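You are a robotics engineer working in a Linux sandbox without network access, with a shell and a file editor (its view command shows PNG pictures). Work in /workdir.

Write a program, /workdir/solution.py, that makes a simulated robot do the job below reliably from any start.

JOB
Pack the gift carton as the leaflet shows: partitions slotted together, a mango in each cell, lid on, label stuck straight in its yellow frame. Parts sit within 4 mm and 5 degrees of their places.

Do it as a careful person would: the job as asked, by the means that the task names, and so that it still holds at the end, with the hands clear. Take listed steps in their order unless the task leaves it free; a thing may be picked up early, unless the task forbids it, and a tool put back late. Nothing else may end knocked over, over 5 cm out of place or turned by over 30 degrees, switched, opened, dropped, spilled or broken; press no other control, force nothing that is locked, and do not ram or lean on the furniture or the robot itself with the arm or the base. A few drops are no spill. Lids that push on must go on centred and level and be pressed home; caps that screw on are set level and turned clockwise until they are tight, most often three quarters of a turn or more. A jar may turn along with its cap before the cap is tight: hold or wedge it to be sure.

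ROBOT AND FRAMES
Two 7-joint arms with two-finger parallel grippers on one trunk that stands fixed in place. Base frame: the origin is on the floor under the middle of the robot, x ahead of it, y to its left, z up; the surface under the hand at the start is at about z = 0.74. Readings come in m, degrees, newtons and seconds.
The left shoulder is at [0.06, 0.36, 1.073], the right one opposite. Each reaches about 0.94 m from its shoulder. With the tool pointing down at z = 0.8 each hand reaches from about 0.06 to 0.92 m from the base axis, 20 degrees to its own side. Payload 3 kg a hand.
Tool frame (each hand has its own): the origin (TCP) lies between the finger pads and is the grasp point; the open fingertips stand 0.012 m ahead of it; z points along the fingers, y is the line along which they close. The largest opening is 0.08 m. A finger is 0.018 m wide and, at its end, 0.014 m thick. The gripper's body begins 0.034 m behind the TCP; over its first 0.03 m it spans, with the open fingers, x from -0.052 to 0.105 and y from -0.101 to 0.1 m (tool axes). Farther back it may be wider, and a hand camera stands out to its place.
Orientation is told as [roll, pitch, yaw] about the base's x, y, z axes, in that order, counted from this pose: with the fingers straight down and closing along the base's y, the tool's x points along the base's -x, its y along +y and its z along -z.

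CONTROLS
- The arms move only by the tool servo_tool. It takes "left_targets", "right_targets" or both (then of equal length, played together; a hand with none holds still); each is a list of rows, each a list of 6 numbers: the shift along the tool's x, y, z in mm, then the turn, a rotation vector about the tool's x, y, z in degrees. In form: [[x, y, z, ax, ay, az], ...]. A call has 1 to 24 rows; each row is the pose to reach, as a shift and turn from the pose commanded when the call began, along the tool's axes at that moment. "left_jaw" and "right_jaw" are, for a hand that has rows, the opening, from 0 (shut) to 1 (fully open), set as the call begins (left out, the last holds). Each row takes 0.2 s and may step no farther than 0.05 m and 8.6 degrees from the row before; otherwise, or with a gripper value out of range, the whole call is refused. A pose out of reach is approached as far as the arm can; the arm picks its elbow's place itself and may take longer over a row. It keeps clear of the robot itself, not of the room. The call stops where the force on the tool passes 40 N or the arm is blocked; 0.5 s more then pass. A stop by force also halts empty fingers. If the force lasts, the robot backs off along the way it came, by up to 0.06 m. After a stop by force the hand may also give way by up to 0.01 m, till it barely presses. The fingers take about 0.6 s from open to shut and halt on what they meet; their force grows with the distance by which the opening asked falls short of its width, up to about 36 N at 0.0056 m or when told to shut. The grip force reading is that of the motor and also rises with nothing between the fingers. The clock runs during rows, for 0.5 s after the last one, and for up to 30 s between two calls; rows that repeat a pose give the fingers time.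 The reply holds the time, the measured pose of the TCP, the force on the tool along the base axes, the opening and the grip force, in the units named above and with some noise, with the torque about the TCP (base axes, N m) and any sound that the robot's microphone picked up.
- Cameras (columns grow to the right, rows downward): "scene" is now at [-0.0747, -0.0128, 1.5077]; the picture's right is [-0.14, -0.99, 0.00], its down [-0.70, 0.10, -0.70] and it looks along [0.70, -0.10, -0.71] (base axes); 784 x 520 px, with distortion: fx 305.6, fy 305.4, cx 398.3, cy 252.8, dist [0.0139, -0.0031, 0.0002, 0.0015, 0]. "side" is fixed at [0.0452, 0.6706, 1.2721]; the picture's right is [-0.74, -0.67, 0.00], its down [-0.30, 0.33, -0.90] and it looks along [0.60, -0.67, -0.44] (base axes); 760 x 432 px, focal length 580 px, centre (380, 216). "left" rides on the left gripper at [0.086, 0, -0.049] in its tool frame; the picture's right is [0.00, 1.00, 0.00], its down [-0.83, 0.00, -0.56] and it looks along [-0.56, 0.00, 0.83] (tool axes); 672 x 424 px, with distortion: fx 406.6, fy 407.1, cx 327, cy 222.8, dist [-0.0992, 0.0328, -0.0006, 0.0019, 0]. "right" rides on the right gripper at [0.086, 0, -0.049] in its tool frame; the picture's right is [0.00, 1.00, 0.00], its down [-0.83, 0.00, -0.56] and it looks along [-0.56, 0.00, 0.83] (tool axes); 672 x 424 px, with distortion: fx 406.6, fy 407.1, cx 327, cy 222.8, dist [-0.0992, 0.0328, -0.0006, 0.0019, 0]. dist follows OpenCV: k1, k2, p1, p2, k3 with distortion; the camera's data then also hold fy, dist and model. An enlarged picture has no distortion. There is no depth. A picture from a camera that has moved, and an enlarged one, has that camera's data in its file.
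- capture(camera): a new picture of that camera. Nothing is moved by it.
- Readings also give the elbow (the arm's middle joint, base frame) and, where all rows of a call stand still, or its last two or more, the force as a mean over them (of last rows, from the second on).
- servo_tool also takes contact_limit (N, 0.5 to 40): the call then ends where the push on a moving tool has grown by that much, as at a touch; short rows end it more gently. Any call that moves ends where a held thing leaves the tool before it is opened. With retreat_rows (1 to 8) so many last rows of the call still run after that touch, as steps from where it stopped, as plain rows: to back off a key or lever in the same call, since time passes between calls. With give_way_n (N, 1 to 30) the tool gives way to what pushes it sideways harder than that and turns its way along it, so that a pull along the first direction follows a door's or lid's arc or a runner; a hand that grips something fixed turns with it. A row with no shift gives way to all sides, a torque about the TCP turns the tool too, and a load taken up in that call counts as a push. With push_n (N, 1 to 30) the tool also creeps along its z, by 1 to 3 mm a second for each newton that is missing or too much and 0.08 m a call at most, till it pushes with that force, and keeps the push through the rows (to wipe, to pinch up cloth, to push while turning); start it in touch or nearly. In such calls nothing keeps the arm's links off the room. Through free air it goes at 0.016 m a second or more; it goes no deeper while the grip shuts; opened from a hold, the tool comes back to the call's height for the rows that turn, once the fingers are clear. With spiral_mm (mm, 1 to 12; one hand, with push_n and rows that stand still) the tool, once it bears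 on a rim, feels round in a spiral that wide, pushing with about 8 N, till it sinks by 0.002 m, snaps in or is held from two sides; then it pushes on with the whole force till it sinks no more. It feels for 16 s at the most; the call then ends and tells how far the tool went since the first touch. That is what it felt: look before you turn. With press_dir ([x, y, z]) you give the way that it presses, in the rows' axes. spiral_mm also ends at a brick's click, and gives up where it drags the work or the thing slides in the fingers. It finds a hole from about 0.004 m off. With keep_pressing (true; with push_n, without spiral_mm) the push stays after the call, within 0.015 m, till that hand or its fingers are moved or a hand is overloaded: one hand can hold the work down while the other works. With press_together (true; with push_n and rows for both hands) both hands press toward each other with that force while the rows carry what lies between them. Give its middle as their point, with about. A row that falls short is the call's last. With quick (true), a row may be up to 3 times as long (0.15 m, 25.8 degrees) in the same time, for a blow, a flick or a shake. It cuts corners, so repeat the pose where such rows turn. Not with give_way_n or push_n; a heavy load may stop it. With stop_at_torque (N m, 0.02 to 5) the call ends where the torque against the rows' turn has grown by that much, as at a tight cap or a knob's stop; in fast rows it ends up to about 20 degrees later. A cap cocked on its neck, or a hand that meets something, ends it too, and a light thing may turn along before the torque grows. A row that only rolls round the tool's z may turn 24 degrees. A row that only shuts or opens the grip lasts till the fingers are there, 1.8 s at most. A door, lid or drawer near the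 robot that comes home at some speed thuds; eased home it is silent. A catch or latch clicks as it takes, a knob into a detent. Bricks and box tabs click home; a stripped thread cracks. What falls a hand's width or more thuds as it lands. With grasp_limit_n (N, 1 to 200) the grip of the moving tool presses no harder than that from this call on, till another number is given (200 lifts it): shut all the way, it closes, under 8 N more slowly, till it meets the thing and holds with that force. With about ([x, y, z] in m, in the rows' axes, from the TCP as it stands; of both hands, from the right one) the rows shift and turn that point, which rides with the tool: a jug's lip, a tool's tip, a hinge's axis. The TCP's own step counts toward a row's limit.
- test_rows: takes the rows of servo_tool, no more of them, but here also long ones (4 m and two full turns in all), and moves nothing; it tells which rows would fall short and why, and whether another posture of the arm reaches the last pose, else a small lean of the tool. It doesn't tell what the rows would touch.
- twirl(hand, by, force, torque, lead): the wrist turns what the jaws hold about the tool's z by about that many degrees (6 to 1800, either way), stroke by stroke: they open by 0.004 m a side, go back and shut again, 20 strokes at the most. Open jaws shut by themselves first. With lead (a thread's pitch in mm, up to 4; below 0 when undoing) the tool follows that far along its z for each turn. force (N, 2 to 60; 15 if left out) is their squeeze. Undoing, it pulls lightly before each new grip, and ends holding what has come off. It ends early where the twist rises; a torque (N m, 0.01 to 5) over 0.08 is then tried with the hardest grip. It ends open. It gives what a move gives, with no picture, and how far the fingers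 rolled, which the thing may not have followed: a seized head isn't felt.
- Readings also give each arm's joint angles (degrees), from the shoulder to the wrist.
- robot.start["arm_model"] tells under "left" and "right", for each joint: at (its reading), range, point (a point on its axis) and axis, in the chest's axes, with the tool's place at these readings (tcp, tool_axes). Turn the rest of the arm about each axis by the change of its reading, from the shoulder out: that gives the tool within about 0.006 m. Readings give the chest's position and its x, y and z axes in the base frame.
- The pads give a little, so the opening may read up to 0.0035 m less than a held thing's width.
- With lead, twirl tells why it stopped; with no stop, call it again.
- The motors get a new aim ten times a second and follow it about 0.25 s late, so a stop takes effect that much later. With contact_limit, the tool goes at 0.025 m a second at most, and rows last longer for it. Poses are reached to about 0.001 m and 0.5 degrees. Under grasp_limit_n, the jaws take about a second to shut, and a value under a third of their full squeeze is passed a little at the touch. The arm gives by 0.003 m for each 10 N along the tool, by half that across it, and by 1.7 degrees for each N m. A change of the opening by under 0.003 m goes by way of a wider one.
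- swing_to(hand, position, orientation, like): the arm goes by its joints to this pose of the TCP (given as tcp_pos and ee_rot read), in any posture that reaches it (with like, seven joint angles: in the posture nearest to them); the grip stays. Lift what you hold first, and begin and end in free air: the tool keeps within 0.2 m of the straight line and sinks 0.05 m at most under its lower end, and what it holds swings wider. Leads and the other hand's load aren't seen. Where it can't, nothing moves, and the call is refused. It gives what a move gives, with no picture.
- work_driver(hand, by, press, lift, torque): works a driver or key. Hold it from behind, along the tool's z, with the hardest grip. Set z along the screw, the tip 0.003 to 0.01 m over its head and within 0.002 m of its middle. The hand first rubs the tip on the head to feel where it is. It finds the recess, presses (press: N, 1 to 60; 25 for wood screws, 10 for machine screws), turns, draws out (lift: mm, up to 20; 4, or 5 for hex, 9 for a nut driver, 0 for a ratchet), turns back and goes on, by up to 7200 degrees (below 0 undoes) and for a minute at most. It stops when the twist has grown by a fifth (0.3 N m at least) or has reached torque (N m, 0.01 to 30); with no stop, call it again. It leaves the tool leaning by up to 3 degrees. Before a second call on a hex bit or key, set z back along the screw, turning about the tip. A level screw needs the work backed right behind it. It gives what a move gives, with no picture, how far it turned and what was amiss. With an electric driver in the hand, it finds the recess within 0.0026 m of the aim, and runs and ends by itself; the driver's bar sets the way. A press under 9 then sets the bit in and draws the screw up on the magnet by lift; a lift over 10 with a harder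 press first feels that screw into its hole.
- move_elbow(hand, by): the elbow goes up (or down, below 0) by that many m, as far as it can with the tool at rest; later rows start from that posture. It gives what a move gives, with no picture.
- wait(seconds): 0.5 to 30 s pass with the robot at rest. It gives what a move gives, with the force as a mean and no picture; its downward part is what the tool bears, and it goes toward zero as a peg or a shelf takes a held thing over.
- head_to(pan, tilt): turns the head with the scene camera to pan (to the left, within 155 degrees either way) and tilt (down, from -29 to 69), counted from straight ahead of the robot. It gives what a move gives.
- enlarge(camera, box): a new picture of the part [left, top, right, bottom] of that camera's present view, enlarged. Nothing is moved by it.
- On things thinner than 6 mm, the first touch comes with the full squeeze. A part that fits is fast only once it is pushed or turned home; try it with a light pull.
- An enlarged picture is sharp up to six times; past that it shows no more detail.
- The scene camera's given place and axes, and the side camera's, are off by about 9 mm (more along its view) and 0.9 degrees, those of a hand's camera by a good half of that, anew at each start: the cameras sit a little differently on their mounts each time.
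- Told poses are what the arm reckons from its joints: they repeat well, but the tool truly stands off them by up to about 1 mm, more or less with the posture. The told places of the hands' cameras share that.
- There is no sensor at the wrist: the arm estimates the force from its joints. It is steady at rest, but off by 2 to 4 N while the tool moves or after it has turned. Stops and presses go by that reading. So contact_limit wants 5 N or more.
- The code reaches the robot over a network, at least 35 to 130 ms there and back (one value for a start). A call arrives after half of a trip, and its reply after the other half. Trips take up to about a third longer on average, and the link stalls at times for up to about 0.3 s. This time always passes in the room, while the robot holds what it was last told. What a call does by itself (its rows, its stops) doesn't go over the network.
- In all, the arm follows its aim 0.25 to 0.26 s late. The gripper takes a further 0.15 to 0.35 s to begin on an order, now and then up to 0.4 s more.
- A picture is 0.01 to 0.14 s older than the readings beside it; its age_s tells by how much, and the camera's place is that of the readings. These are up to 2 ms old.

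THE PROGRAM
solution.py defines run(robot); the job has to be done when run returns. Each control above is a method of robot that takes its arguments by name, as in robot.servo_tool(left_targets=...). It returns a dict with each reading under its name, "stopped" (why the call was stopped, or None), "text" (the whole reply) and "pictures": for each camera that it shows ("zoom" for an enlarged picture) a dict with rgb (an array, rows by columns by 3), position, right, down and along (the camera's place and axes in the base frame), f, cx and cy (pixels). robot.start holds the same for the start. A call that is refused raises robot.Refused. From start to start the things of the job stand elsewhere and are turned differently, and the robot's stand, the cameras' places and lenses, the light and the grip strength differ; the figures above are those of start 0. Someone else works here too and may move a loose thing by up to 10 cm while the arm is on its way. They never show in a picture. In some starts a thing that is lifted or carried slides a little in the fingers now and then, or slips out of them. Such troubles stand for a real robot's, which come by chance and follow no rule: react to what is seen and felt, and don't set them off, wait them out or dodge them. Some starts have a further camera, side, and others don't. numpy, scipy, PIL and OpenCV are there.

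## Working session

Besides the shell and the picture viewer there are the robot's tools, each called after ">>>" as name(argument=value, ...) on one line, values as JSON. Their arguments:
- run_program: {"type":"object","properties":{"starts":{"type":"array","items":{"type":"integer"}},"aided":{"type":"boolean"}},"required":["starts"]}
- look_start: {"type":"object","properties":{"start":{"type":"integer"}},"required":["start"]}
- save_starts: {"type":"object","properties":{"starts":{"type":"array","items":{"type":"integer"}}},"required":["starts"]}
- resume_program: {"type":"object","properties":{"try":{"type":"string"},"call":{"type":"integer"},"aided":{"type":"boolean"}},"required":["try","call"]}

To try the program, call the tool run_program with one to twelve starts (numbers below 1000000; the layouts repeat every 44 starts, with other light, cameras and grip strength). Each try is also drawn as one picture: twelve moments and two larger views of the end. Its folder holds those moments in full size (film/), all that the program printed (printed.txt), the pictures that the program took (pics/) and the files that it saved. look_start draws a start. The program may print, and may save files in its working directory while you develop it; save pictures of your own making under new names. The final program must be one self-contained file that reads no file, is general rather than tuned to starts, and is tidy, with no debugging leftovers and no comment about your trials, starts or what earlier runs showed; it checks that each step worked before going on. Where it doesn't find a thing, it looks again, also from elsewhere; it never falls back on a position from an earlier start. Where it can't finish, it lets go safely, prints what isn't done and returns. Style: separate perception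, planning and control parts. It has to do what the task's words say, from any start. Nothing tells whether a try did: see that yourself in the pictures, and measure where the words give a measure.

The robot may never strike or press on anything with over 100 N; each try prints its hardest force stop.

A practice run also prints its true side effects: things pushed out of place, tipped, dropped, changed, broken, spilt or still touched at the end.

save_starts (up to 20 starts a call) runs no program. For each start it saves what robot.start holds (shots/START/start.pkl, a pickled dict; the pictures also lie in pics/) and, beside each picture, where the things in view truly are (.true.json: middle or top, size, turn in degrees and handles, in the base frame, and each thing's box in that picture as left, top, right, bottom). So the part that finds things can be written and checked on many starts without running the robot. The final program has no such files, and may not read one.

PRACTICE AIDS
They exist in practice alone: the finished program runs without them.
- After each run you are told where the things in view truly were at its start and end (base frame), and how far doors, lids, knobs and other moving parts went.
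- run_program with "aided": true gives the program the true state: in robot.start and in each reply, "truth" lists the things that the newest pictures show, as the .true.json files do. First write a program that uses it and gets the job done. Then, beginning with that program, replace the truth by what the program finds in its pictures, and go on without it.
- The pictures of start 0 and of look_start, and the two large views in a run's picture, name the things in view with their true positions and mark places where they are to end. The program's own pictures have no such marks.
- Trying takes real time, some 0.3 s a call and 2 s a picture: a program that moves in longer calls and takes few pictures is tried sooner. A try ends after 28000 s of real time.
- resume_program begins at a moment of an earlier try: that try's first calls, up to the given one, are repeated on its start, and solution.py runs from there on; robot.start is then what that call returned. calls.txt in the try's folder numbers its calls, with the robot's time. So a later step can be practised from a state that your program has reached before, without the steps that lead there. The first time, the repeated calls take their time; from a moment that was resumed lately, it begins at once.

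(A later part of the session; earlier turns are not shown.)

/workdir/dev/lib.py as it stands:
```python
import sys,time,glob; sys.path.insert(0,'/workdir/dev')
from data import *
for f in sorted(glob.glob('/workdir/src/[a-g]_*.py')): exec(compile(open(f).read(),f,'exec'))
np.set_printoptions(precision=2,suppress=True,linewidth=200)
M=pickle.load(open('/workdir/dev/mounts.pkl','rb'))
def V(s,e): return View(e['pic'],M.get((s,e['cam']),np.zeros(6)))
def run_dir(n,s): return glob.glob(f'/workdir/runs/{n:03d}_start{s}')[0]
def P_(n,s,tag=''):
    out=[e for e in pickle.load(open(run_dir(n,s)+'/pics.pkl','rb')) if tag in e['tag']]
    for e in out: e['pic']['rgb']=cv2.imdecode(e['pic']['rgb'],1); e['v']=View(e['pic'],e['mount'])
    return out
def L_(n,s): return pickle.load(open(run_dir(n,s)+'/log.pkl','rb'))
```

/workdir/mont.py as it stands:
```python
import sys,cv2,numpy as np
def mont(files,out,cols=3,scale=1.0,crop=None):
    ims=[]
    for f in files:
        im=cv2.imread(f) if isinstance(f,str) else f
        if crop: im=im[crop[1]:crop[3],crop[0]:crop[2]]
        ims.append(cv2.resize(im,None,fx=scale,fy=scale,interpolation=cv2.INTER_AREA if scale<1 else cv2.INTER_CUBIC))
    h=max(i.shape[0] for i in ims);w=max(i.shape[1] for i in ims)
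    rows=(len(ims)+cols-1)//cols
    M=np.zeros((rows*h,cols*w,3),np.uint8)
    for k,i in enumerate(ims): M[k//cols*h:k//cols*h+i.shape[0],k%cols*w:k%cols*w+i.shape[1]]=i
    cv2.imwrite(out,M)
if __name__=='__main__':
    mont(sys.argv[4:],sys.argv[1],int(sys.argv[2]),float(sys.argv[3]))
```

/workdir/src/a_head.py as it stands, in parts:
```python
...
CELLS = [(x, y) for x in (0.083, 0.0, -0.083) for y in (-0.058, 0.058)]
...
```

>>> run_program(starts=[24,26,27,29,30,44,45,46,47,48], aided=true)

```text
start 24: the program ran to its end; ended at 501 s after 324 calls; force stops 0; side effects: none; picture: runs/033_start24/film.png
truly, at the start (base frame, m): two-slot partition middle [0.695, 0.205, 0.774], turned 0.0 degrees; one-slot partition middle [0.695, 0.24, 0.774], turned 0.0 degrees; one-slot partition middle [0.695, 0.275, 0.774], turned 0.0 degrees; gift mango middle [0.585, 0.345, 0.773], turned 2.0 degrees; gift mango middle [0.586, 0.444, 0.773], turned 175.0 degrees; gift mango middle [0.7, 0.352, 0.772], turned -4.0 degrees; gift mango middle [0.703, 0.435, 0.773], turned 1.0 degrees; gift mango middle [0.821, 0.355, 0.773], turned -178.0 degrees; gift mango middle [0.82, 0.436, 0.773], turned -4.0 degrees; carton lid middle [0.603, -0.346, 0.773], turned -87.0 degrees; class label middle [0.847, -0.26, 0.808], turned -90.0 degrees; gift carton middle [0.695, 0.04, 0.779], turned -90.0 degrees; gift carton board middle [0.695, 0.04, 0.774], turned -90.0 degrees
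truly, at the end (base frame, m): two-slot partition middle [0.694, 0.041, 0.778], turned 0.0 degrees; one-slot partition middle [0.735, 0.041, 0.778], turned -90.0 degrees; one-slot partition middle [0.653, 0.04, 0.778], turned -90.0 degrees; gift mango middle [0.778, -0.018, 0.777], turned -91.0 degrees; gift mango middle [0.775, 0.097, 0.777], turned -90.0 degrees; gift mango middle [0.694, -0.015, 0.776], turned -91.0 degrees; gift mango middle [0.695, 0.101, 0.777], turned -93.0 degrees; gift mango middle [0.612, 0.099, 0.777], turned -93.0 degrees; gift mango middle [0.611, -0.016, 0.777], turned -93.0 degrees; carton lid middle [0.696, 0.042, 0.81], turned -90.0 degrees; class label middle [0.629, 0.039, 0.813], turned -89.0 degrees; folded orange t-shirt middle [0.693, 0.658, 0.769], turned -89.0 degrees; folded orange t-shirt middle [0.687, 0.663, 0.75], turned -91.0 degrees
miss [-0.6  1.7] -1.0
miss [-0.1  0.4] 1.0
The label is 2.4 mm and 0.8 degrees off its place.
The carton is packed.

start 26: the program ran to its end; ended at 554 s after 354 calls; force stops 0; side effects: none; picture: runs/033_start26/film.png
truly, at the start (base frame, m): two-slot partition middle [0.695, 0.105, 0.774], turned 0.0 degrees; one-slot partition middle [0.695, 0.14, 0.774], turned 0.0 degrees; one-slot partition middle [0.695, 0.175, 0.774], turned 0.0 degrees; gift mango middle [0.585, 0.245, 0.773], turned 2.0 degrees; gift mango middle [0.586, 0.344, 0.773], turned 175.0 degrees; gift mango middle [0.7, 0.252, 0.772], turned -4.0 degrees; gift mango middle [0.703, 0.335, 0.773], turned 1.0 degrees; gift mango middle [0.821, 0.254, 0.773], turned -178.0 degrees; gift mango middle [0.82, 0.335, 0.773], turned -4.0 degrees; carton lid middle [0.568, -0.407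, 0.774], turned -128.0 degrees; class label middle [0.847, -0.36, 0.808], turned -90.0 degrees; gift carton middle [0.695, -0.06, 0.779], turned -90.0 degrees; gift carton board middle [0.695, -0.06, 0.774], turned -90.0 degrees; folded orange t-shirt middle [0.694, 0.557, 0.769], turned -89.0 degrees; folded orange t-shirt middle [0.688, 0.563, 0.75], turned -91.0 degrees; gift carton leaflet middle [0.992, -0.047, 0.873], turned -92.0 degrees
truly, at the end (base frame, m): two-slot partition middle [0.695, -0.057, 0.778], turned 0.0 degrees; one-slot partition middle [0.736, -0.058, 0.778], turned -90.0 degrees; one-slot partition middle [0.654, -0.058, 0.778], turned -90.0 degrees; gift mango middle [0.778, -0.116, 0.777], turned -90.0 degrees; gift mango middle [0.788, 0.006, 0.776], turned -91.0 degrees; gift mango middle [0.702, -0.119, 0.777], turned -89.0 degrees; gift mango middle [0.697, 0.003, 0.777], turned -92.0 degrees; gift mango middle [0.612, 0.002, 0.777], turned -92.0 degrees; gift mango middle [0.612, -0.114, 0.777], turned -92.0 degrees; carton lid middle [0.695, -0.055, 0.81], turned -90.0 degrees; class label middle [0.629, -0.055, 0.813], turned -90.0 degrees; folded orange t-shirt middle [0.694, 0.557, 0.769], turned -89.0 degrees; folded orange t-shirt middle [0.688, 0.563, 0.75], turned -91.0 degrees
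miss [0.1 0.7] -0.5
The label is 0.3 mm and 0.0 degrees off its place.
The carton is packed.

start 27: the program ran to its end; ended at 506 s after 336 calls; force stops 0; side effects: none; picture: runs/033_start27/film.png
truly, at the start (base frame, m): two-slot partition middle [0.645, 0.105, 0.774], turned 0.0 degrees; one-slot partition middle [0.645, 0.14, 0.774], turned 0.0 degrees; one-slot partition middle [0.645, 0.175, 0.774], turned 0.0 degrees; gift mango middle [0.535, 0.245, 0.773], turned 2.0 degrees; gift mango middle [0.536, 0.344, 0.773], turned 175.0 degrees; gift mango middle [0.65, 0.252, 0.772], turned -4.0 degrees; gift mango middle [0.653, 0.335, 0.773], turned 1.0 degrees; gift mango middle [0.771, 0.254, 0.773], turned -178.0 degrees; gift mango middle [0.77, 0.335, 0.773], turned -4.0 degrees; carton lid middle [0.6, -0.426, 0.774], turned 63.0 degrees; class label middle [0.797, -0.36, 0.808], turned -90.0 degrees; gift carton middle [0.645, -0.06, 0.779], turned -90.0 degrees; gift carton board middle [0.645, -0.06, 0.774], turned -90.0 degrees; folded orange t-shirt middle [0.644, 0.557, 0.769], turned -89.0 degrees; folded orange t-shirt middle [0.638, 0.563, 0.75], turned -91.0 degrees
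truly, at the end (base frame, m): two-slot partition middle [0.645, -0.059, 0.778], turned 0.0 degrees; one-slot partition middle [0.687, -0.06, 0.778], turned -90.0 degrees; one-slot partition middle [0.604, -0.06, 0.778], turned -90.0 degrees; gift mango middle [0.735, -0.12, 0.776], turned -88.0 degrees; gift mango middle [0.729, 0.0, 0.777], turned -95.0 degrees; gift mango middle [0.645, 0.0, 0.776], turned -91.0 degrees; gift mango middle [0.645, -0.116, 0.777], turned -92.0 degrees; gift mango middle [0.563, -0.001, 0.777], turned -93.0 degrees; gift mango middle [0.563, -0.116, 0.777], turned -93.0 degrees; carton lid middle [0.645, -0.058, 0.81], turned -90.0 degrees; class label middle [0.58, -0.058, 0.813], turned -92.0 degrees; folded orange t-shirt middle [0.644, 0.557, 0.769], turned -89.0 degrees; folded orange t-shirt middle [0.638, 0.563, 0.75], turned -91.0 degrees
miss [-2.5 -2.9] 1.0
miss [ 0.9 -0.2] -1.5
The label is 1.2 mm and 1.2 degrees off its place.
The carton is packed.

start 29: the program ran to its end; ended at 475 s after 315 calls; force stops 0; side effects: none; picture: runs/033_start29/film.png
truly, at the start (base frame, m): two-slot partition middle [0.695, 0.205, 0.774], turned 0.0 degrees; one-slot partition middle [0.695, 0.24, 0.774], turned 0.0 degrees; one-slot partition middle [0.695, 0.275, 0.774], turned 0.0 degrees; gift mango middle [0.585, 0.345, 0.773], turned 2.0 degrees; gift mango middle [0.586, 0.444, 0.773], turned 175.0 degrees; gift mango middle [0.7, 0.352, 0.772], turned -4.0 degrees; gift mango middle [0.703, 0.435, 0.773], turned 1.0 degrees; gift mango middle [0.821, 0.354, 0.773], turned -178.0 degrees; gift mango middle [0.82, 0.435, 0.773], turned -4.0 degrees; carton lid middle [0.635, -0.283,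 0.774], turned 89.0 degrees; class label middle [0.847, -0.26, 0.808], turned -90.0 degrees; gift carton middle [0.695, 0.04, 0.779], turned -90.0 degrees; gift carton board middle [0.695, 0.04, 0.774], turned -90.0 degrees; folded orange t-shirt middle [0.694, 0.657, 0.769], turned -89.0 degrees; folded orange t-shirt middle [0.688, 0.663, 0.75], turned -91.0 degrees
truly, at the end (base frame, m): two-slot partition middle [0.695, 0.042, 0.778], turned 0.0 degrees; one-slot partition middle [0.736, 0.042, 0.778], turned -90.0 degrees; one-slot partition middle [0.654, 0.042, 0.778], turned -90.0 degrees; gift mango middle [0.787, -0.014, 0.776], turned -88.0 degrees; gift mango middle [0.779, 0.1, 0.777], turned -90.0 degrees; gift mango middle [0.696, -0.013, 0.776], turned -90.0 degrees; gift mango middle [0.695, 0.101, 0.777], turned -91.0 degrees; gift mango middle [0.612, 0.1, 0.777], turned -92.0 degrees; gift mango middle [0.614, -0.016, 0.777], turned -92.0 degrees; carton lid middle [0.697, 0.043, 0.81], turned -90.0 degrees; class label middle [0.63, 0.041, 0.813], turned -94.0 degrees; folded orange t-shirt middle [0.694, 0.657, 0.769], turned -89.0 degrees; folded orange t-shirt middle [0.688, 0.663, 0.75], turned -91.0 degrees
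miss [-0.8 -0.7] 1.0
The label is 2.1 mm and 4.4 degrees off its place.
The carton is packed.

start 30: the program ran to its end; ended at 636 s after 398 calls; force stops 1, the hardest at 40 N; side effects: none; picture: runs/033_start30/film.png
truly, at the start (base frame, m): two-slot partition middle [0.695, 0.055, 0.774], turned 0.0 degrees; one-slot partition middle [0.695, 0.09, 0.774], turned 0.0 degrees; one-slot partition middle [0.695, 0.125, 0.774], turned 0.0 degrees; gift mango middle [0.585, 0.195, 0.773], turned 2.0 degrees; gift mango middle [0.586, 0.294, 0.773], turned 175.0 degrees; gift mango middle [0.7, 0.202, 0.772], turned -4.0 degrees; gift mango middle [0.703, 0.285, 0.773], turned 1.0 degrees; gift mango middle [0.821, 0.204, 0.773], turned -178.0 degrees; gift mango middle [0.82, 0.285, 0.773], turned -4.0 degrees; carton lid middle [0.637, -0.456, 0.774], turned 10.0 degrees; class label middle [0.847, -0.41, 0.808], turned -90.0 degrees; gift carton middle [0.695, -0.11, 0.779], turned -90.0 degrees; gift carton board middle [0.695, -0.11, 0.774], turned -90.0 degrees; folded orange t-shirt middle [0.694, 0.507, 0.769], turned -89.0 degrees; folded orange t-shirt middle [0.688, 0.513, 0.75], turned -91.0 degrees; gift carton leaflet middle [0.988, -0.171, 0.873], turned -91.0 degrees
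truly, at the end (base frame, m): two-slot partition middle [0.695, -0.118, 0.778], turned 0.0 degrees; one-slot partition middle [0.737, -0.118, 0.778], turned 90.0 degrees; one-slot partition middle [0.654, -0.118, 0.778], turned -90.0 degrees; gift mango middle [0.778, -0.178, 0.777], turned -89.0 degrees; gift mango middle [0.778, -0.061, 0.777], turned -90.0 degrees; gift mango middle [0.695, -0.178, 0.776], turned -90.0 degrees; gift mango middle [0.695, -0.06, 0.777], turned -93.0 degrees; gift mango middle [0.619, -0.055, 0.776], turned -92.0 degrees; gift mango middle [0.612, -0.175, 0.777], turned -94.0 degrees; carton lid middle [0.694, -0.12, 0.81], turned -90.0 degrees; class label middle [0.628, -0.12, 0.813], turned -90.0 degrees; folded orange t-shirt middle [0.694, 0.507, 0.769], turned -89.0 degrees; folded orange t-shirt middle [0.688, 0.513, 0.75], turned -91.0 degrees
the label: it is not in the fingers
miss [-1.4  9.5] 0.5
miss [ 1.5 -7.1] -0.5
miss [ 1.1 -0.4] -1.0
The label is 0.7 mm and 0.0 degrees off its place.
The carton is packed.

start 44: the program ran to its end; ended at 182 s after 133 calls; force stops 0; side effects: none; picture: runs/033_start44/film.png
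truly, at the start (base frame, m): two-slot partition middle [0.645, 0.105, 0.774], turned 0.0 degrees; one-slot partition middle [0.645, 0.14, 0.774], turned 0.0 degrees; one-slot partition middle [0.645, 0.175, 0.774], turned 0.0 degrees; gift mango middle [0.535, 0.245, 0.773], turned 2.0 degrees; gift mango middle [0.536, 0.344, 0.773], turned 175.0 degrees; gift mango middle [0.65, 0.252, 0.772], turned -4.0 degrees; gift mango middle [0.653, 0.335, 0.773], turned 1.0 degrees; gift mango middle [0.771, 0.254, 0.773], turned -178.0 degrees; gift mango middle [0.77, 0.335, 0.773], turned -4.0 degrees; carton lid middle [0.562, -0.425, 0.774], turned -175.0 degrees; class label middle [0.797, -0.36, 0.808], turned -90.0 degrees; gift carton middle [0.645, -0.06, 0.779], turned -90.0 degrees; gift carton board middle [0.645, -0.06, 0.774], turned -90.0 degrees; gift carton leaflet middle [0.935, -0.06, 0.873], turned -90.0 degrees; folded orange t-shirt middle [0.644, 0.557, 0.769], turned -89.0 degrees; folded orange t-shirt middle [0.638, 0.563, 0.75], turned -91.0 degrees
truly, at the end (base frame, m): two-slot partition middle [0.644, -0.06, 0.778], turned 0.0 degrees; one-slot partition middle [0.634, 0.083, 0.759], turned 0.0 degrees; one-slot partition middle [0.686, -0.061, 0.778], turned -90.0 degrees; gift mango middle [0.535, 0.245, 0.773], turned 2.0 degrees; gift mango middle [0.536, 0.344, 0.773], turned 175.0 degrees; gift mango middle [0.65, 0.252, 0.772], turned -4.0 degrees; gift mango middle [0.653, 0.335, 0.773], turned 1.0 degrees; gift mango middle [0.771, 0.254, 0.773], turned -178.0 degrees; gift mango middle [0.77, 0.335, 0.773], turned -4.0 degrees; carton lid middle [0.562, -0.425, 0.774], turned -175.0 degrees; class label middle [0.797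, -0.36, 0.808], turned -90.0 degrees; folded orange t-shirt middle [0.644, 0.557, 0.769], turned -89.0 degrees; folded orange t-shirt middle [0.638, 0.563, 0.75], turned -91.0 degrees
the far cross partition: it slipped out of the fingers
the near cross partition: no such partition stands in the rack
the near cross partition: no such partition stands in the rack
the near cross partition: no such partition stands in the rack
the near cross partition: no such partition stands in the rack
the near cross partition: no such partition stands in the rack
the near cross partition: no such partition stands in the rack
Not done: the near cross partition, a mango in each cell, the lid, the label

start 45: the program ran to its end; ended at 461 s after 313 calls; force stops 0; side effects: none; picture: runs/033_start45/film.png
truly, at the start (base frame, m): two-slot partition middle [0.645, 0.105, 0.774], turned 0.0 degrees; one-slot partition middle [0.645, 0.14, 0.774], turned 0.0 degrees; one-slot partition middle [0.645, 0.175, 0.774], turned 0.0 degrees; gift mango middle [0.535, 0.245, 0.773], turned 2.0 degrees; gift mango middle [0.536, 0.344, 0.773], turned 175.0 degrees; gift mango middle [0.65, 0.252, 0.772], turned -4.0 degrees; gift mango middle [0.653, 0.335, 0.773], turned 1.0 degrees; gift mango middle [0.771, 0.254, 0.773], turned -178.0 degrees; gift mango middle [0.77, 0.335, 0.773], turned -4.0 degrees; carton lid middle [0.569, -0.405, 0.774], turned -30.0 degrees; class label middle [0.797, -0.36, 0.808], turned -90.0 degrees; gift carton middle [0.645, -0.06, 0.779], turned -90.0 degrees; gift carton board middle [0.645, -0.06, 0.774], turned -90.0 degrees; folded orange t-shirt middle [0.644, 0.557, 0.769], turned -89.0 degrees; folded orange t-shirt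 middle [0.638, 0.563, 0.75], turned -91.0 degrees; gift carton leaflet middle [0.943, -0.06, 0.873], turned -91.0 degrees
truly, at the end (base frame, m): two-slot partition middle [0.644, -0.059, 0.778], turned 0.0 degrees; one-slot partition middle [0.686, -0.059, 0.778], turned -90.0 degrees; one-slot partition middle [0.603, -0.059, 0.778], turned -90.0 degrees; gift mango middle [0.726, -0.12, 0.777], turned -89.0 degrees; gift mango middle [0.735, 0.002, 0.776], turned -93.0 degrees; gift mango middle [0.645, 0.002, 0.776], turned -91.0 degrees; gift mango middle [0.643, -0.115, 0.777], turned -93.0 degrees; gift mango middle [0.562, 0.001, 0.777], turned -93.0 degrees; gift mango middle [0.562, -0.115, 0.777], turned -94.0 degrees; carton lid middle [0.644, -0.058, 0.81], turned -90.0 degrees; class label middle [0.578, -0.058, 0.813], turned -92.0 degrees; folded orange t-shirt middle [0.644, 0.557, 0.769], turned -89.0 degrees; folded orange t-shirt middle [0.638, 0.563, 0.75], turned -91.0 degrees
miss [-0.8  2.2] 2.0
miss [-0.   0.6] -2.0
The label is 0.4 mm and 2.3 degrees off its place.
The carton is packed.

start 46: the program ran to its end; ended at 469 s after 311 calls; force stops 0; side effects: none; picture: runs/033_start46/film.png
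truly, at the start (base frame, m): two-slot partition middle [0.645, 0.105, 0.774], turned 0.0 degrees; one-slot partition middle [0.645, 0.14, 0.774], turned 0.0 degrees; one-slot partition middle [0.645, 0.175, 0.774], turned 0.0 degrees; gift mango middle [0.535, 0.245, 0.773], turned 2.0 degrees; gift mango middle [0.536, 0.344, 0.773], turned 175.0 degrees; gift mango middle [0.65, 0.252, 0.772], turned -4.0 degrees; gift mango middle [0.653, 0.335, 0.773], turned 1.0 degrees; gift mango middle [0.771, 0.254, 0.773], turned -178.0 degrees; gift mango middle [0.77, 0.335, 0.773], turned -4.0 degrees; carton lid middle [0.555, -0.381, 0.774], turned -34.0 degrees; class label middle [0.797, -0.36, 0.808], turned -90.0 degrees; gift carton middle [0.645, -0.06, 0.779], turned -90.0 degrees; gift carton board middle [0.645, -0.06, 0.774], turned -90.0 degrees; folded orange t-shirt middle [0.644, 0.557, 0.769], turned -89.0 degrees; folded orange t-shirt middle [0.638, 0.563, 0.75], turned -91.0 degrees
truly, at the end (base frame, m): two-slot partition middle [0.645, -0.059, 0.778], turned 0.0 degrees; one-slot partition middle [0.686, -0.059, 0.778], turned -90.0 degrees; one-slot partition middle [0.604, -0.058, 0.778], turned -90.0 degrees; gift mango middle [0.727, -0.121, 0.777], turned -89.0 degrees; gift mango middle [0.727, 0.001, 0.777], turned -93.0 degrees; gift mango middle [0.644, 0.001, 0.776], turned -90.0 degrees; gift mango middle [0.645, -0.117, 0.777], turned -93.0 degrees; gift mango middle [0.562, -0.001, 0.777], turned -94.0 degrees; gift mango middle [0.564, -0.117, 0.777], turned -93.0 degrees; carton lid middle [0.644, -0.058, 0.81], turned -90.0 degrees; class label middle [0.577, -0.057, 0.813], turned -90.0 degrees; folded orange t-shirt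 middle [0.644, 0.557, 0.769], turned -89.0 degrees; folded orange t-shirt middle [0.638, 0.563, 0.75], turned -91.0 degrees
miss [-0.8  1.3] 0.0
The label is 1.0 mm and 0.3 degrees off its place.
The carton is packed.

start 47: the program ran to its end; ended at 512 s after 343 calls; force stops 0; side effects: none; picture: runs/033_start47/film.png
truly, at the start (base frame, m): two-slot partition middle [0.645, 0.055, 0.774], turned 0.0 degrees; one-slot partition middle [0.645, 0.09, 0.774], turned 0.0 degrees; one-slot partition middle [0.645, 0.125, 0.774], turned 0.0 degrees; gift mango middle [0.535, 0.195, 0.773], turned 2.0 degrees; gift mango middle [0.536, 0.294, 0.773], turned 175.0 degrees; gift mango middle [0.434, 0.058, 0.765], turned 133.0 degrees; gift mango middle [0.653, 0.285, 0.773], turned 1.0 degrees; gift mango middle [0.771, 0.204, 0.773], turned -178.0 degrees; gift mango middle [0.77, 0.285, 0.773], turned -4.0 degrees; carton lid middle [0.507, -0.421, 0.774], turned 140.0 degrees; class label middle [0.797, -0.41, 0.808], turned -90.0 degrees; gift carton middle [0.645, -0.11, 0.779], turned -90.0 degrees; gift carton board middle [0.645, -0.11, 0.774], turned -90.0 degrees; folded orange t-shirt middle [0.644, 0.507, 0.769], turned -89.0 degrees; folded orange t-shirt middle [0.638, 0.513, 0.75], turned -91.0 degrees
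truly, at the end (base frame, m): two-slot partition middle [0.645, -0.108, 0.778], turned 0.0 degrees; one-slot partition middle [0.687, -0.108, 0.778], turned -90.0 degrees; one-slot partition middle [0.604, -0.108, 0.778], turned -90.0 degrees; gift mango middle [0.735, -0.165, 0.776], turned -87.0 degrees; gift mango middle [0.645, -0.167, 0.777], turned -90.0 degrees; gift mango middle [0.572, -0.047, 0.777], turned 86.0 degrees; gift mango middle [0.728, -0.047, 0.777], turned -93.0 degrees; gift mango middle [0.563, -0.166, 0.777], turned -92.0 degrees; gift mango middle [0.652, -0.046, 0.776], turned -92.0 degrees; carton lid middle [0.644, -0.106, 0.81], turned -90.0 degrees; class label middle [0.579, -0.104, 0.813], turned -89.0 degrees; folded orange t-shirt middle [0.644, 0.507, 0.769], turned -89.0 degrees; folded orange t-shirt middle [0.638, 0.513, 0.75], turned -91.0 degrees
miss [-3.5 -2.7] -0.0
miss [1.2 1.3] 0.0
The label is 2.8 mm and 0.7 degrees off its place.
The carton is packed.

start 48: the program ran to its end; ended at 468 s after 313 calls; force stops 0; side effects: none; picture: runs/033_start48/film.png
truly, at the start (base frame, m): two-slot partition middle [0.645, 0.105, 0.774], turned 0.0 degrees; one-slot partition middle [0.645, 0.14, 0.774], turned 0.0 degrees; one-slot partition middle [0.645, 0.175, 0.774], turned 0.0 degrees; gift mango middle [0.535, 0.245, 0.773], turned 2.0 degrees; gift mango middle [0.536, 0.344, 0.773], turned 175.0 degrees; gift mango middle [0.65, 0.252, 0.772], turned -4.0 degrees; gift mango middle [0.653, 0.335, 0.773], turned 1.0 degrees; gift mango middle [0.771, 0.255, 0.773], turned -178.0 degrees; gift mango middle [0.77, 0.336, 0.773], turned -4.0 degrees; carton lid middle [0.622,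 -0.453, 0.774], turned 136.0 degrees; class label middle [0.797, -0.36, 0.808], turned -90.0 degrees; gift carton middle [0.645, -0.06, 0.779], turned -90.0 degrees; gift carton board middle [0.645, -0.06, 0.774], turned -90.0 degrees
truly, at the end (base frame, m): two-slot partition middle [0.643, -0.058, 0.778], turned 0.0 degrees; one-slot partition middle [0.684, -0.058, 0.778], turned -90.0 degrees; one-slot partition middle [0.601, -0.057, 0.778], turned -90.0 degrees; gift mango middle [0.725, -0.123, 0.777], turned -91.0 degrees; gift mango middle [0.726, 0.002, 0.777], turned -94.0 degrees; gift mango middle [0.643, 0.002, 0.776], turned -91.0 degrees; gift mango middle [0.644, -0.113, 0.777], turned -94.0 degrees; gift mango middle [0.56, 0.001, 0.777], turned -93.0 degrees; gift mango middle [0.56, -0.118, 0.777], turned -94.0 degrees; carton lid middle [0.642, -0.056, 0.81], turned -90.0 degrees; class label middle [0.578, -0.056, 0.813], turned -91.0 degrees; folded orange t-shirt middle [0.643, 0.558, 0.769], turned -89.0 degrees; folded orange t-shirt middle [0.637, 0.563, 0.75], turned -91.0 degrees
miss [-2.1 -1.2] 1.0
miss [1.7 0.8] -1.5
The label is 1.6 mm and 1.5 degrees off its place.
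The carton is packed.
```

```bash
cd /workdir; ls runs/033_start26 runs/033_start26/film start0 start0/pics; cat start0/pics/000_scene.json | head -c 1500
```

```text
runs/033_start26:
calls.txt
film
film.png
log.pkl
pics
pics.pkl
printed.txt
solution.py

runs/033_start26/film:
00_0s.png
01_29s.png
02_51s.png
03_84s.png
04_114s.png
05_145s.png
06_182s.png
07_229s.png
08_287s.png
09_377s.png
10_470s.png
11_554s.png

start0:
pics

start0/pics:
000_left.json
000_left.png
000_right.json
000_right.png
000_scene.json
000_scene.png
000_side.json
000_side.png
{"position": [-0.0747, -0.0128, 1.5077], "right": [-0.143, -0.9897, 0.0], "down": [-0.702, 0.1014, -0.7049], "along": [0.6977, -0.1008, -0.7093], "f": 305.6, "cx": 398.3, "cy": 252.8, "fy": 305.4, "dist": [0.0139, -0.0031, 0.0002, 0.0015, 0], "model": "radial", "age_s": 0.119}
```

View /workdir/runs/033_start26/film.png

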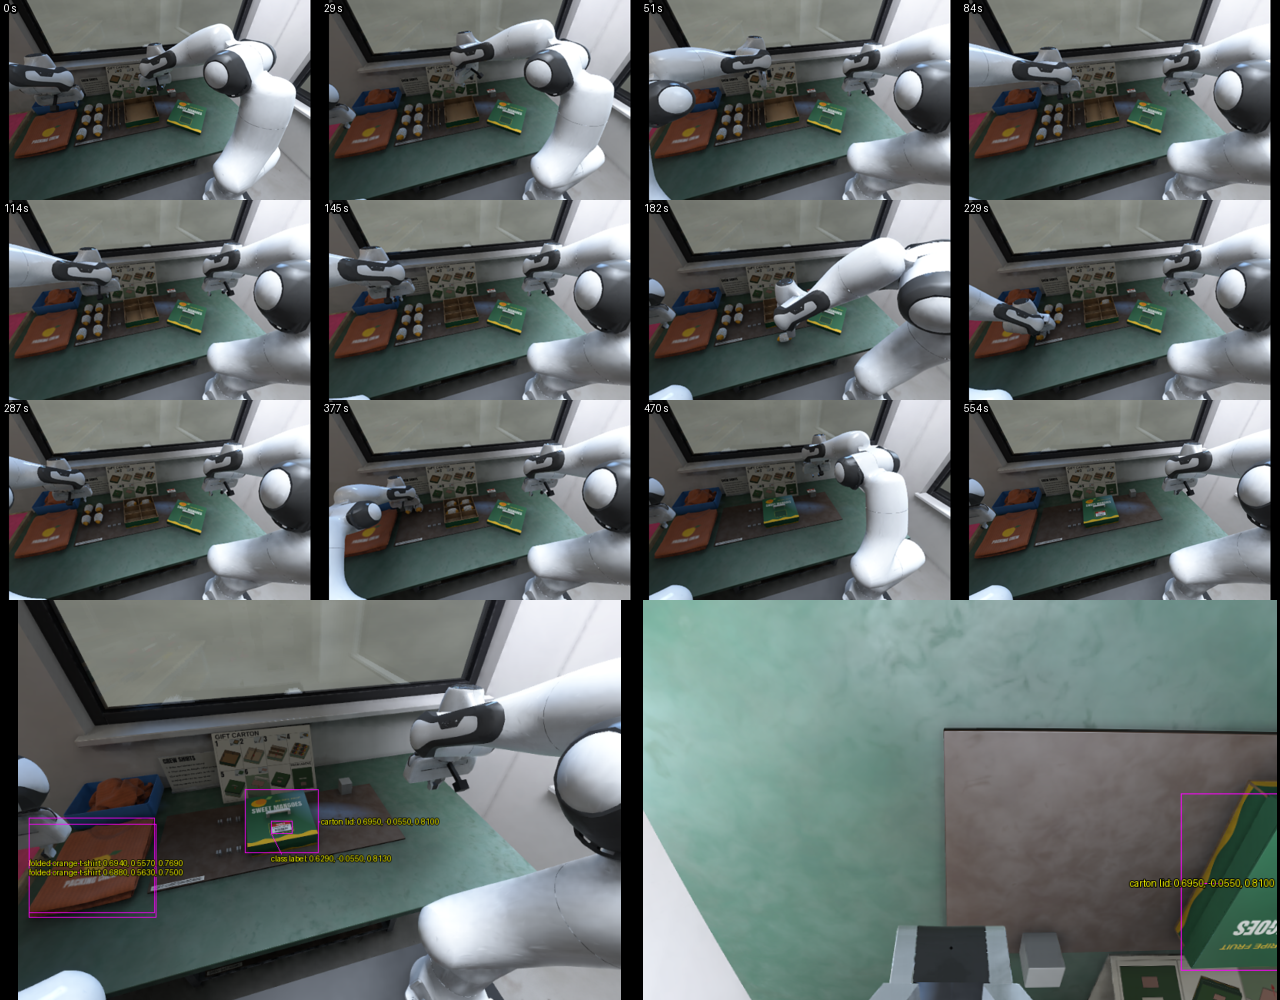

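View /workdir/start0/pics/000_side.png

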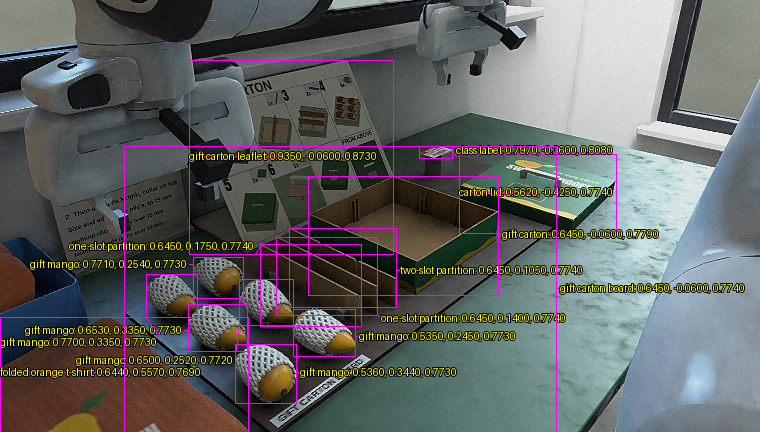

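```bash
cd /workdir/dev; cat data.py | head -60; cat sl.py; cat ed.py; ls
```

```text
import pickle,glob,cv2,numpy as np,sys
sys.path.insert(0,'/workdir')
from mont import mont
def pics(d,tag=None):
    out=[]
    for e in pickle.load(open(d+'/pics.pkl','rb')):
        if tag is None or e['tag'] in tag.split(','):
            e['pic']['rgb']=cv2.imdecode(e['pic']['rgb'],1); out.append(e)
    return out
RUNS={int(d.split('start')[1]):d for d in sorted(glob.glob('/workdir/runs/02[01]_*'))}
def show(ims,cols,scale,crop=None): mont([np.ascontiguousarray(i[:,:,::-1]) for i in ims],'/tmp/m.png',cols,scale,crop)
np.set_printoptions(precision=2,suppress=True,linewidth=200)
def tr(e,name,near=None):
    ts=[t for t in e['truth'] if (t['name']==name if name=='gift carton' else name in t['name'])]
    if near is not None: ts.sort(key=lambda t:np.linalg.norm(np.array(t['centre'])[:2]-np.array(near)[:2]))
    return ts[0] if ts else None
def draw(v,pts,col=(255,0,255),im=None):
    im=v.rgb.astype(np.uint8).copy() if im is None else im
    for u in v.project(pts): cv2.circle(im,(int(u[0]*16),int(u[1]*16)),12,col,-1,cv2.LINE_AA,4)
    return im
from lib import *
def show_log(n,s,a,b,names,side,only=None):
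    for i,(tag,r) in enumerate(L_(n,s)):
        if a<=i<=b and 't' in r and (only is None or any(k in tag for k in only)):
            p=np.array(r[side+'_tcp_pos']); out=[]
            for name in names.split(','):
                ts=[t for t in r['truth'] if (name==t['name'] if name=='gift carton' else name in t['name'])]
                t=min(ts,key=lambda t:np.linalg.norm(np.array(t['centre'])-p)) if ts else None
                out.append(t and f"{(np.array(t['centre'])*1000).round().astype(int)} {t['yaw']:.0f} t{t['tilt']}")
            print(i,tag[-26:],f"{r['t']:.0f}",(p*1000).round().astype(int),r[side+'_gripper_width'],np.round(r[side+'_ft_force']).astype(int),(r['stopped'] or '')[:7],*out)
if __name__=='__main__':
    a=sys.argv; show_log(int(a[1]),int(a[2]),int(a[3]),int(a[4]),a[5],a[6],a[7].split(',') if len(a)>7 else None)
def sub(f,a,b):
    f='/workdir/src/'+f; s=open(f).read(); assert s.count(a)==1,(f,a,s.count(a)); open(f,'w').write(s.replace(a,b))
def between(f,a,b,new):
    f='/workdir/src/'+f; s=open(f).read(); assert s.count(a)==1,(f,a,s.count(a)); i=s.index(a); j=s.index(b,i+1) if b else len(s); open(f,'w').write(s[:i]+new+s[j:])
ana.py
base.py
data.py
e1.py
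e2.py
e3.py
e4.py
e5.py
e6.py
ed.py
lib.py
log.py
mounts.pkl
sl.py
t1.py
t10.py
t11.py
t12.py
t13.py
t14.py
t2.py
t3.py
t4.py
t5.py
t6.py
t7.py
t8.py
t9.py
v_label.py
vis.py
x_drop.py
x_label.py
x_square.py
```

```bash
cd /workdir/dev; cat > t15.py <<'E'
from lib import *
def releases(n,s):
    L=L_(n,s); out=[]
    for i,(tag,r) in enumerate(L):
        if tag.endswith('pack_mango/release'):
            side=min(('left','right'),key=lambda k:r[k+'_tcp_pos'][2]); pre=L[i-1][1]; p=np.array(pre[side+'_tcp_pos'])
            def m(r,p):
                ts=[t for t in r['truth'] if 'mango' in t['name']]
                return min(ts,key=lambda t:np.linalg.norm(np.array(t['centre'])[:2]-p[:2]))
            a=m(pre,p); b=m(r,p); c=[m(x,p) for _,x in L[i+1:i+8] if x.get('truth') and any('mango' in t['name'] for t in x['truth'])][-1]
            k=[t for t in pre['truth'] if 'two-slot' in t['name']]
            k=np.array(k[0]['centre']) if k else None
            out.append((i,side,p,pre,a,b,c,k))
    return out
if __name__=='__main__':
  for s in map(int,sys.argv[2].split(',')):
    for i,side,p,pre,a,b,c,k in releases(int(sys.argv[1]),s):
        cell=min(CELLS,key=lambda q:np.linalg.norm(k[:2]+q-p[:2])); o=np.r_[k[:2]+cell,0.777]
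        f=lambda t:f"{((np.array(t['centre'])-o)*1000).round().astype(int)} {t['yaw']:.0f} t{t['tilt']}"
        print(s,i,side[0],cell,((p-o)*1000).round().astype(int),pre[side+'_ee_rot'][:2],pre[side+'_gripper_width'],'|',f(a),'|',f(b),'|',f(c))
  print(a)
E
python t15.py 33 24,26,27,29,30,45,46,47,48
```

```text
24 133 r (0.083, -0.058) [ 0 -3 48] [-2.0, -0.9] 0.0532 | [ 0 -2 39] -90 t18 | [ 2 -1  0] -91 t14 | [ 1 -1  0] -91 t16
24 154 l (0.083, 0.058) [-1 -4 46] [-0.1, -0.3] 0.0532 | [-2 -2 37] -90 t16 | [-2 -2  0] -90 t16 | [-2 -2  0] -90 t16
24 172 l (0.0, -0.058) [ 0 -4 40] [0.1, 0.0] 0.0518 | [ 0  1 32] -91 t7 | [ 0  1 -1] -91 t7 | [ 0  1 -1] -91 t7
24 190 l (0.0, 0.058) [ 1 -4 41] [-0.4, 0.0] 0.0535 | [ 2  2 32] -93 t15 | [1 1 0] -93 t16 | [1 1 0] -93 t16
24 208 l (-0.083, -0.058) [ 0 -5 46] [-0.3, 0.3] 0.0535 | [ 0  0 38] -93 t15 | [0 0 0] -93 t16 | [0 0 0] -93 t16
24 227 l (-0.083, 0.058) [ 0 -5 47] [0.0, -0.2] 0.0535 | [ 0  0 38] -93 t16 | [1 0 0] -93 t16 | [1 0 0] -93 t16
26 128 r (0.083, -0.058) [ 0 -2 46] [-0.4, 0.4] 0.0538 | [ 0 -1 38] -90 t16 | [ 1 -1  0] -90 t16 | [ 1 -1  0] -90 t16
26 168 r (0.083, 0.058) [ 0 -2 49] [-4.6, -2.6] 0.0536 | [ 0 -1 41] -90 t20 | [11  5 -1] -91 t7 | [11  5 -1] -91 t7
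26 207 r (0.0, -0.058) [ 1 -2 41] [0.3, 0.0] 0.0522 | [ 1 -1 32] -90 t7 | [ 7 -4  0] -89 t16 | [ 7 -4  0] -89 t16
26 226 l (0.0, 0.058) [ 2 -1 41] [-0.1, -0.1] 0.054 | [ 2  3 31] -92 t16 | [4 2 0] -92 t14 | [3 2 0] -92 t16
26 244 l (-0.083, -0.058) [ 0 -2 46] [-0.2, 0.2] 0.054 | [ 1  1 38] -93 t15 | [1 1 0] -92 t16 | [1 1 0] -92 t16
26 263 l (-0.083, 0.058) [ 0 -2 47] [0.0, 0.2] 0.054 | [ 1  2 38] -92 t16 | [1 1 0] -92 t16 | [1 1 0] -92 t16
27 126 r (0.083, -0.058) [ 0 -5 46] [0.1, 0.4] 0.0531 | [-1 -4 37] -90 t17 | [ 7 -2 -1] -88 t7 | [ 7 -2 -1] -88 t7
27 152 l (0.083, 0.058) [ 0 -2 46] [0.0, 0.0] 0.0541 | [ 1  2 38] -95 t15 | [0 2 0] -95 t16 | [0 2 0] -95 t16
27 170 l (0.0, -0.058) [ 0 -2 40] [-0.1, 0.0] 0.0534 | [ 0  2 32] -92 t16 | [0 2 0] -92 t16 | [0 2 0] -92 t16
27 188 l (0.0, 0.058) [ 1 -2 40] [0.0, 0.1] 0.0522 | [ 1  2 32] -91 t7 | [ 0  2 -1] -91 t7 | [ 0  2 -1] -91 t7
27 206 l (-0.083, -0.058) [ 1 -2 46] [-0.1, -0.2] 0.0538 | [ 1  2 37] -93 t16 | [1 2 0] -93 t16 | [1 2 0] -93 t16
27 225 l (-0.083, 0.058) [ 1 -2 46] [0.0, 0.0] 0.0541 | [ 1  1 38] -93 t16 | [1 1 0] -93 t16 | [1 1 0] -93 t16
29 128 r (0.083, -0.058) [ 0 -3 48] [-2.7, -1.3] 0.0538 | [ 0 -1 40] -89 t19 | [ 9  2 -1] -88 t7 | [ 9  2 -1] -88 t7
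29 149 l (0.083, 0.058) [ 1 -3 47] [0.0, 0.0] 0.0538 | [ 1  0 38] -90 t16 | [1 0 0] -90 t16 | [1 0 0] -90 t16
29 167 l (0.0, -0.058) [ 0 -3 40] [-0.3, 0.0] 0.0525 | [ 1  3 31] -90 t7 | [ 1  3 -1] -90 t7 | [ 1  3 -1] -90 t7
29 185 l (0.0, 0.058) [ 0 -3 40] [0.0, 0.2] 0.0541 | [ 0  1 32] -91 t15 | [0 1 0] -91 t16 | [0 1 0] -91 t16
29 203 l (-0.083, -0.058) [ 2 -5 46] [-0.1, 0.0] 0.0541 | [ 2  0 38] -92 t16 | [ 2 -1  0] -92 t16 | [ 2 -1  0] -92 t16
29 222 l (-0.083, 0.058) [-1 -4 47] [0.1, 0.1] 0.0541 | [ 0  0 38] -92 t16 | [0 0 0] -92 t16 | [0 0 0] -92 t16
30 116 r (0.083, -0.058) [ 0 -4 46] [0.3, 0.0] 0.0533 | [ 0 -3 38] -90 t15 | [ 0 -3  0] -90 t16 | [ 0 -3  0] -90 t16
30 156 r (0.083, 0.058) [ 0 -4 46] [0.0, 0.2] 0.0536 | [ 0 -1 38] -90 t15 | [ 0 -1  0] -90 t16 | [ 0 -1  0] -90 t16
30 195 r (0.0, -0.058) [ 0 -5 40] [0.1, -0.4] 0.0522 | [ 0 -3 32] -90 t7 | [ 0 -2 -1] -90 t7 | [ 0 -2 -1] -90 t7
30 214 l (0.0, 0.058) [ 0 -5 41] [0.2, -0.1] 0.0536 | [ 1  0 33] -93 t16 | [1 0 0] -93 t16 | [1 0 0] -93 t16
30 232 l (-0.083, -0.058) [ 0 -3 47] [-0.4, 0.1] 0.0536 | [ 0  1 38] -94 t15 | [0 1 0] -94 t16 | [0 1 0] -94 t16
30 268 l (-0.083, 0.058) [ 0 -3 47] [0.0, 0.1] 0.0536 | [ 1  3 39] -93 t16 | [ 8  5 -1] -92 t7 | [ 8  5 -1] -92 t7
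45 117 r (0.083, -0.058) [-1 -1 47] [-0.1, 0.0] 0.0527 | [-1 -2 38] -89 t16 | [-1 -3  0] -89 t16 | [-1 -3  0] -89 t16
45 143 l (0.083, 0.058) [ 0 -3 46] [0.0, -0.1] 0.0534 | [ 1  1 38] -94 t16 | [ 8  3 -1] -93 t7 | [ 8  3 -1] -93 t7
45 161 l (0.0, -0.058) [-1 -2 40] [0.3, -0.2] 0.0537 | [-1  3 32] -93 t16 | [-1  2  0] -93 t16 | [-1  2  0] -93 t16
45 179 l (0.0, 0.058) [ 1 -3 40] [0.1, 0.0] 0.052 | [ 1  2 31] -91 t7 | [ 1  2 -1] -91 t7 | [ 1  2 -1] -91 t7
45 197 l (-0.083, -0.058) [ 0 -2 46] [0.0, -0.1] 0.0534 | [ 1  3 38] -94 t16 | [1 2 0] -94 t16 | [1 2 0] -94 t16
45 216 l (-0.083, 0.058) [ 1 -2 46] [-0.1, -0.1] 0.0537 | [ 1  2 38] -94 t16 | [1 2 0] -93 t16 | [1 2 0] -93 t16
46 126 r (0.083, -0.058) [-1 -2 46] [0.0, 0.2] 0.0533 | [-1 -3 37] -88 t15 | [-1 -3  0] -88 t16 | [-1 -3  0] -88 t16
46 147 l (0.083, 0.058) [-2 -3 46] [-0.2, 0.0] 0.054 | [-1  3 38] -93 t16 | [-1  2  0] -93 t16 | [-1  2  0] -93 t16
46 165 l (0.0, -0.058) [-1 -4 41] [0.2, -0.1] 0.054 | [ 0  1 32] -93 t16 | [0 0 0] -93 t16 | [0 0 0] -93 t16
46 183 l (0.0, 0.058) [-1 -4 41] [0.0, -0.2] 0.0518 | [-1  2 32] -90 t7 | [-1  2 -1] -90 t7 | [-1  2 -1] -90 t7
46 201 l (-0.083, -0.058) [ 1 -4 46] [0.0, 0.0] 0.054 | [ 2  0 38] -93 t15 | [2 0 0] -93 t16 | [2 0 0] -93 t16
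46 220 l (-0.083, 0.058) [ 0 -4 46] [-0.3, 0.1] 0.0538 | [ 1  0 38] -94 t15 | [0 0 0] -94 t16 | [0 0 0] -94 t16
47 117 r (0.083, -0.058) [ 0 -1 46] [0.1, 0.3] 0.053 | [ 0 -2 37] -88 t17 | [ 7  1 -1] -87 t7 | [ 7  1 -1] -87 t7
47 157 r (0.0, -0.058) [ 0 -4 41] [0.4, 0.0] 0.0538 | [ 0 -1 33] -90 t16 | [ 0 -1  0] -90 t16 | [ 0 -1  0] -90 t16
47 181 l (0.083, 0.058) [ 0 -2 46] [-0.3, 0.2] 0.0536 | [ 1  3 37] -93 t15 | [0 3 0] -93 t16 | [0 3 0] -93 t16
47 199 l (0.0, 0.058) [ 0 -2 41] [0.1, -0.1] 0.0536 | [ 0  2 32] -93 t16 | [11  2  0] -91 t11 | [ 7  4 -1] -92 t7
47 218 l (-0.083, -0.058) [ 0 -4 46] [-0.2, 0.1] 0.0536 | [ 1  0 38] -92 t16 | [1 0 0] -92 t16 | [1 0 0] -92 t16
47 246 l (-0.083, 0.058) [ 0  3 46] [0.2, 0.0] 0.0528 | [ 0  2 33] 87 t10 | [11  3  0] 86 t16 | [10  3  0] 86 t16
48 117 r (0.083, -0.058) [-1 -3 46] [0.1, -0.1] 0.0522 | [-1 -6 37] -89 t18 | [-1 -7  0] -91 t16 | [-1 -7  0] -91 t16
48 143 l (0.083, 0.058) [-1 -3 47] [-0.2, -0.4] 0.0536 | [ 0  2 38] -94 t15 | [0 2 0] -94 t16 | [0 2 0] -94 t16
48 161 l (0.0, -0.058) [ 1 -3 40] [0.0, 0.3] 0.0536 | [ 1  2 32] -94 t15 | [1 2 0] -94 t16 | [1 2 0] -94 t16
48 179 l (0.0, 0.058) [ 0 -4 41] [0.2, -0.4] 0.0522 | [ 0  2 31] -91 t7 | [ 0  2 -1] -91 t7 | [ 0  2 -1] -91 t7
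48 197 l (-0.083, -0.058) [ 0 -3 46] [-0.1, 0.0] 0.0536 | [ 0  1 37] -93 t17 | [ 1 -2  0] -94 t14 | [ 0 -2  0] -94 t16
48 216 l (-0.083, 0.058) [-1 -3 47] [-0.2, 0.2] 0.0536 | [ 0  1 39] -93 t16 | [0 0 0] -93 t16 | [0 0 0] -93 t16
{'name': 'gift mango', 'centre': [0.56, 0.001, 0.816], 'size': [0.098, 0.055, 0.052], 'yaw': -93.0, 'tilt': 16, 'foot_top_z': [0.783, 0.849]}
```

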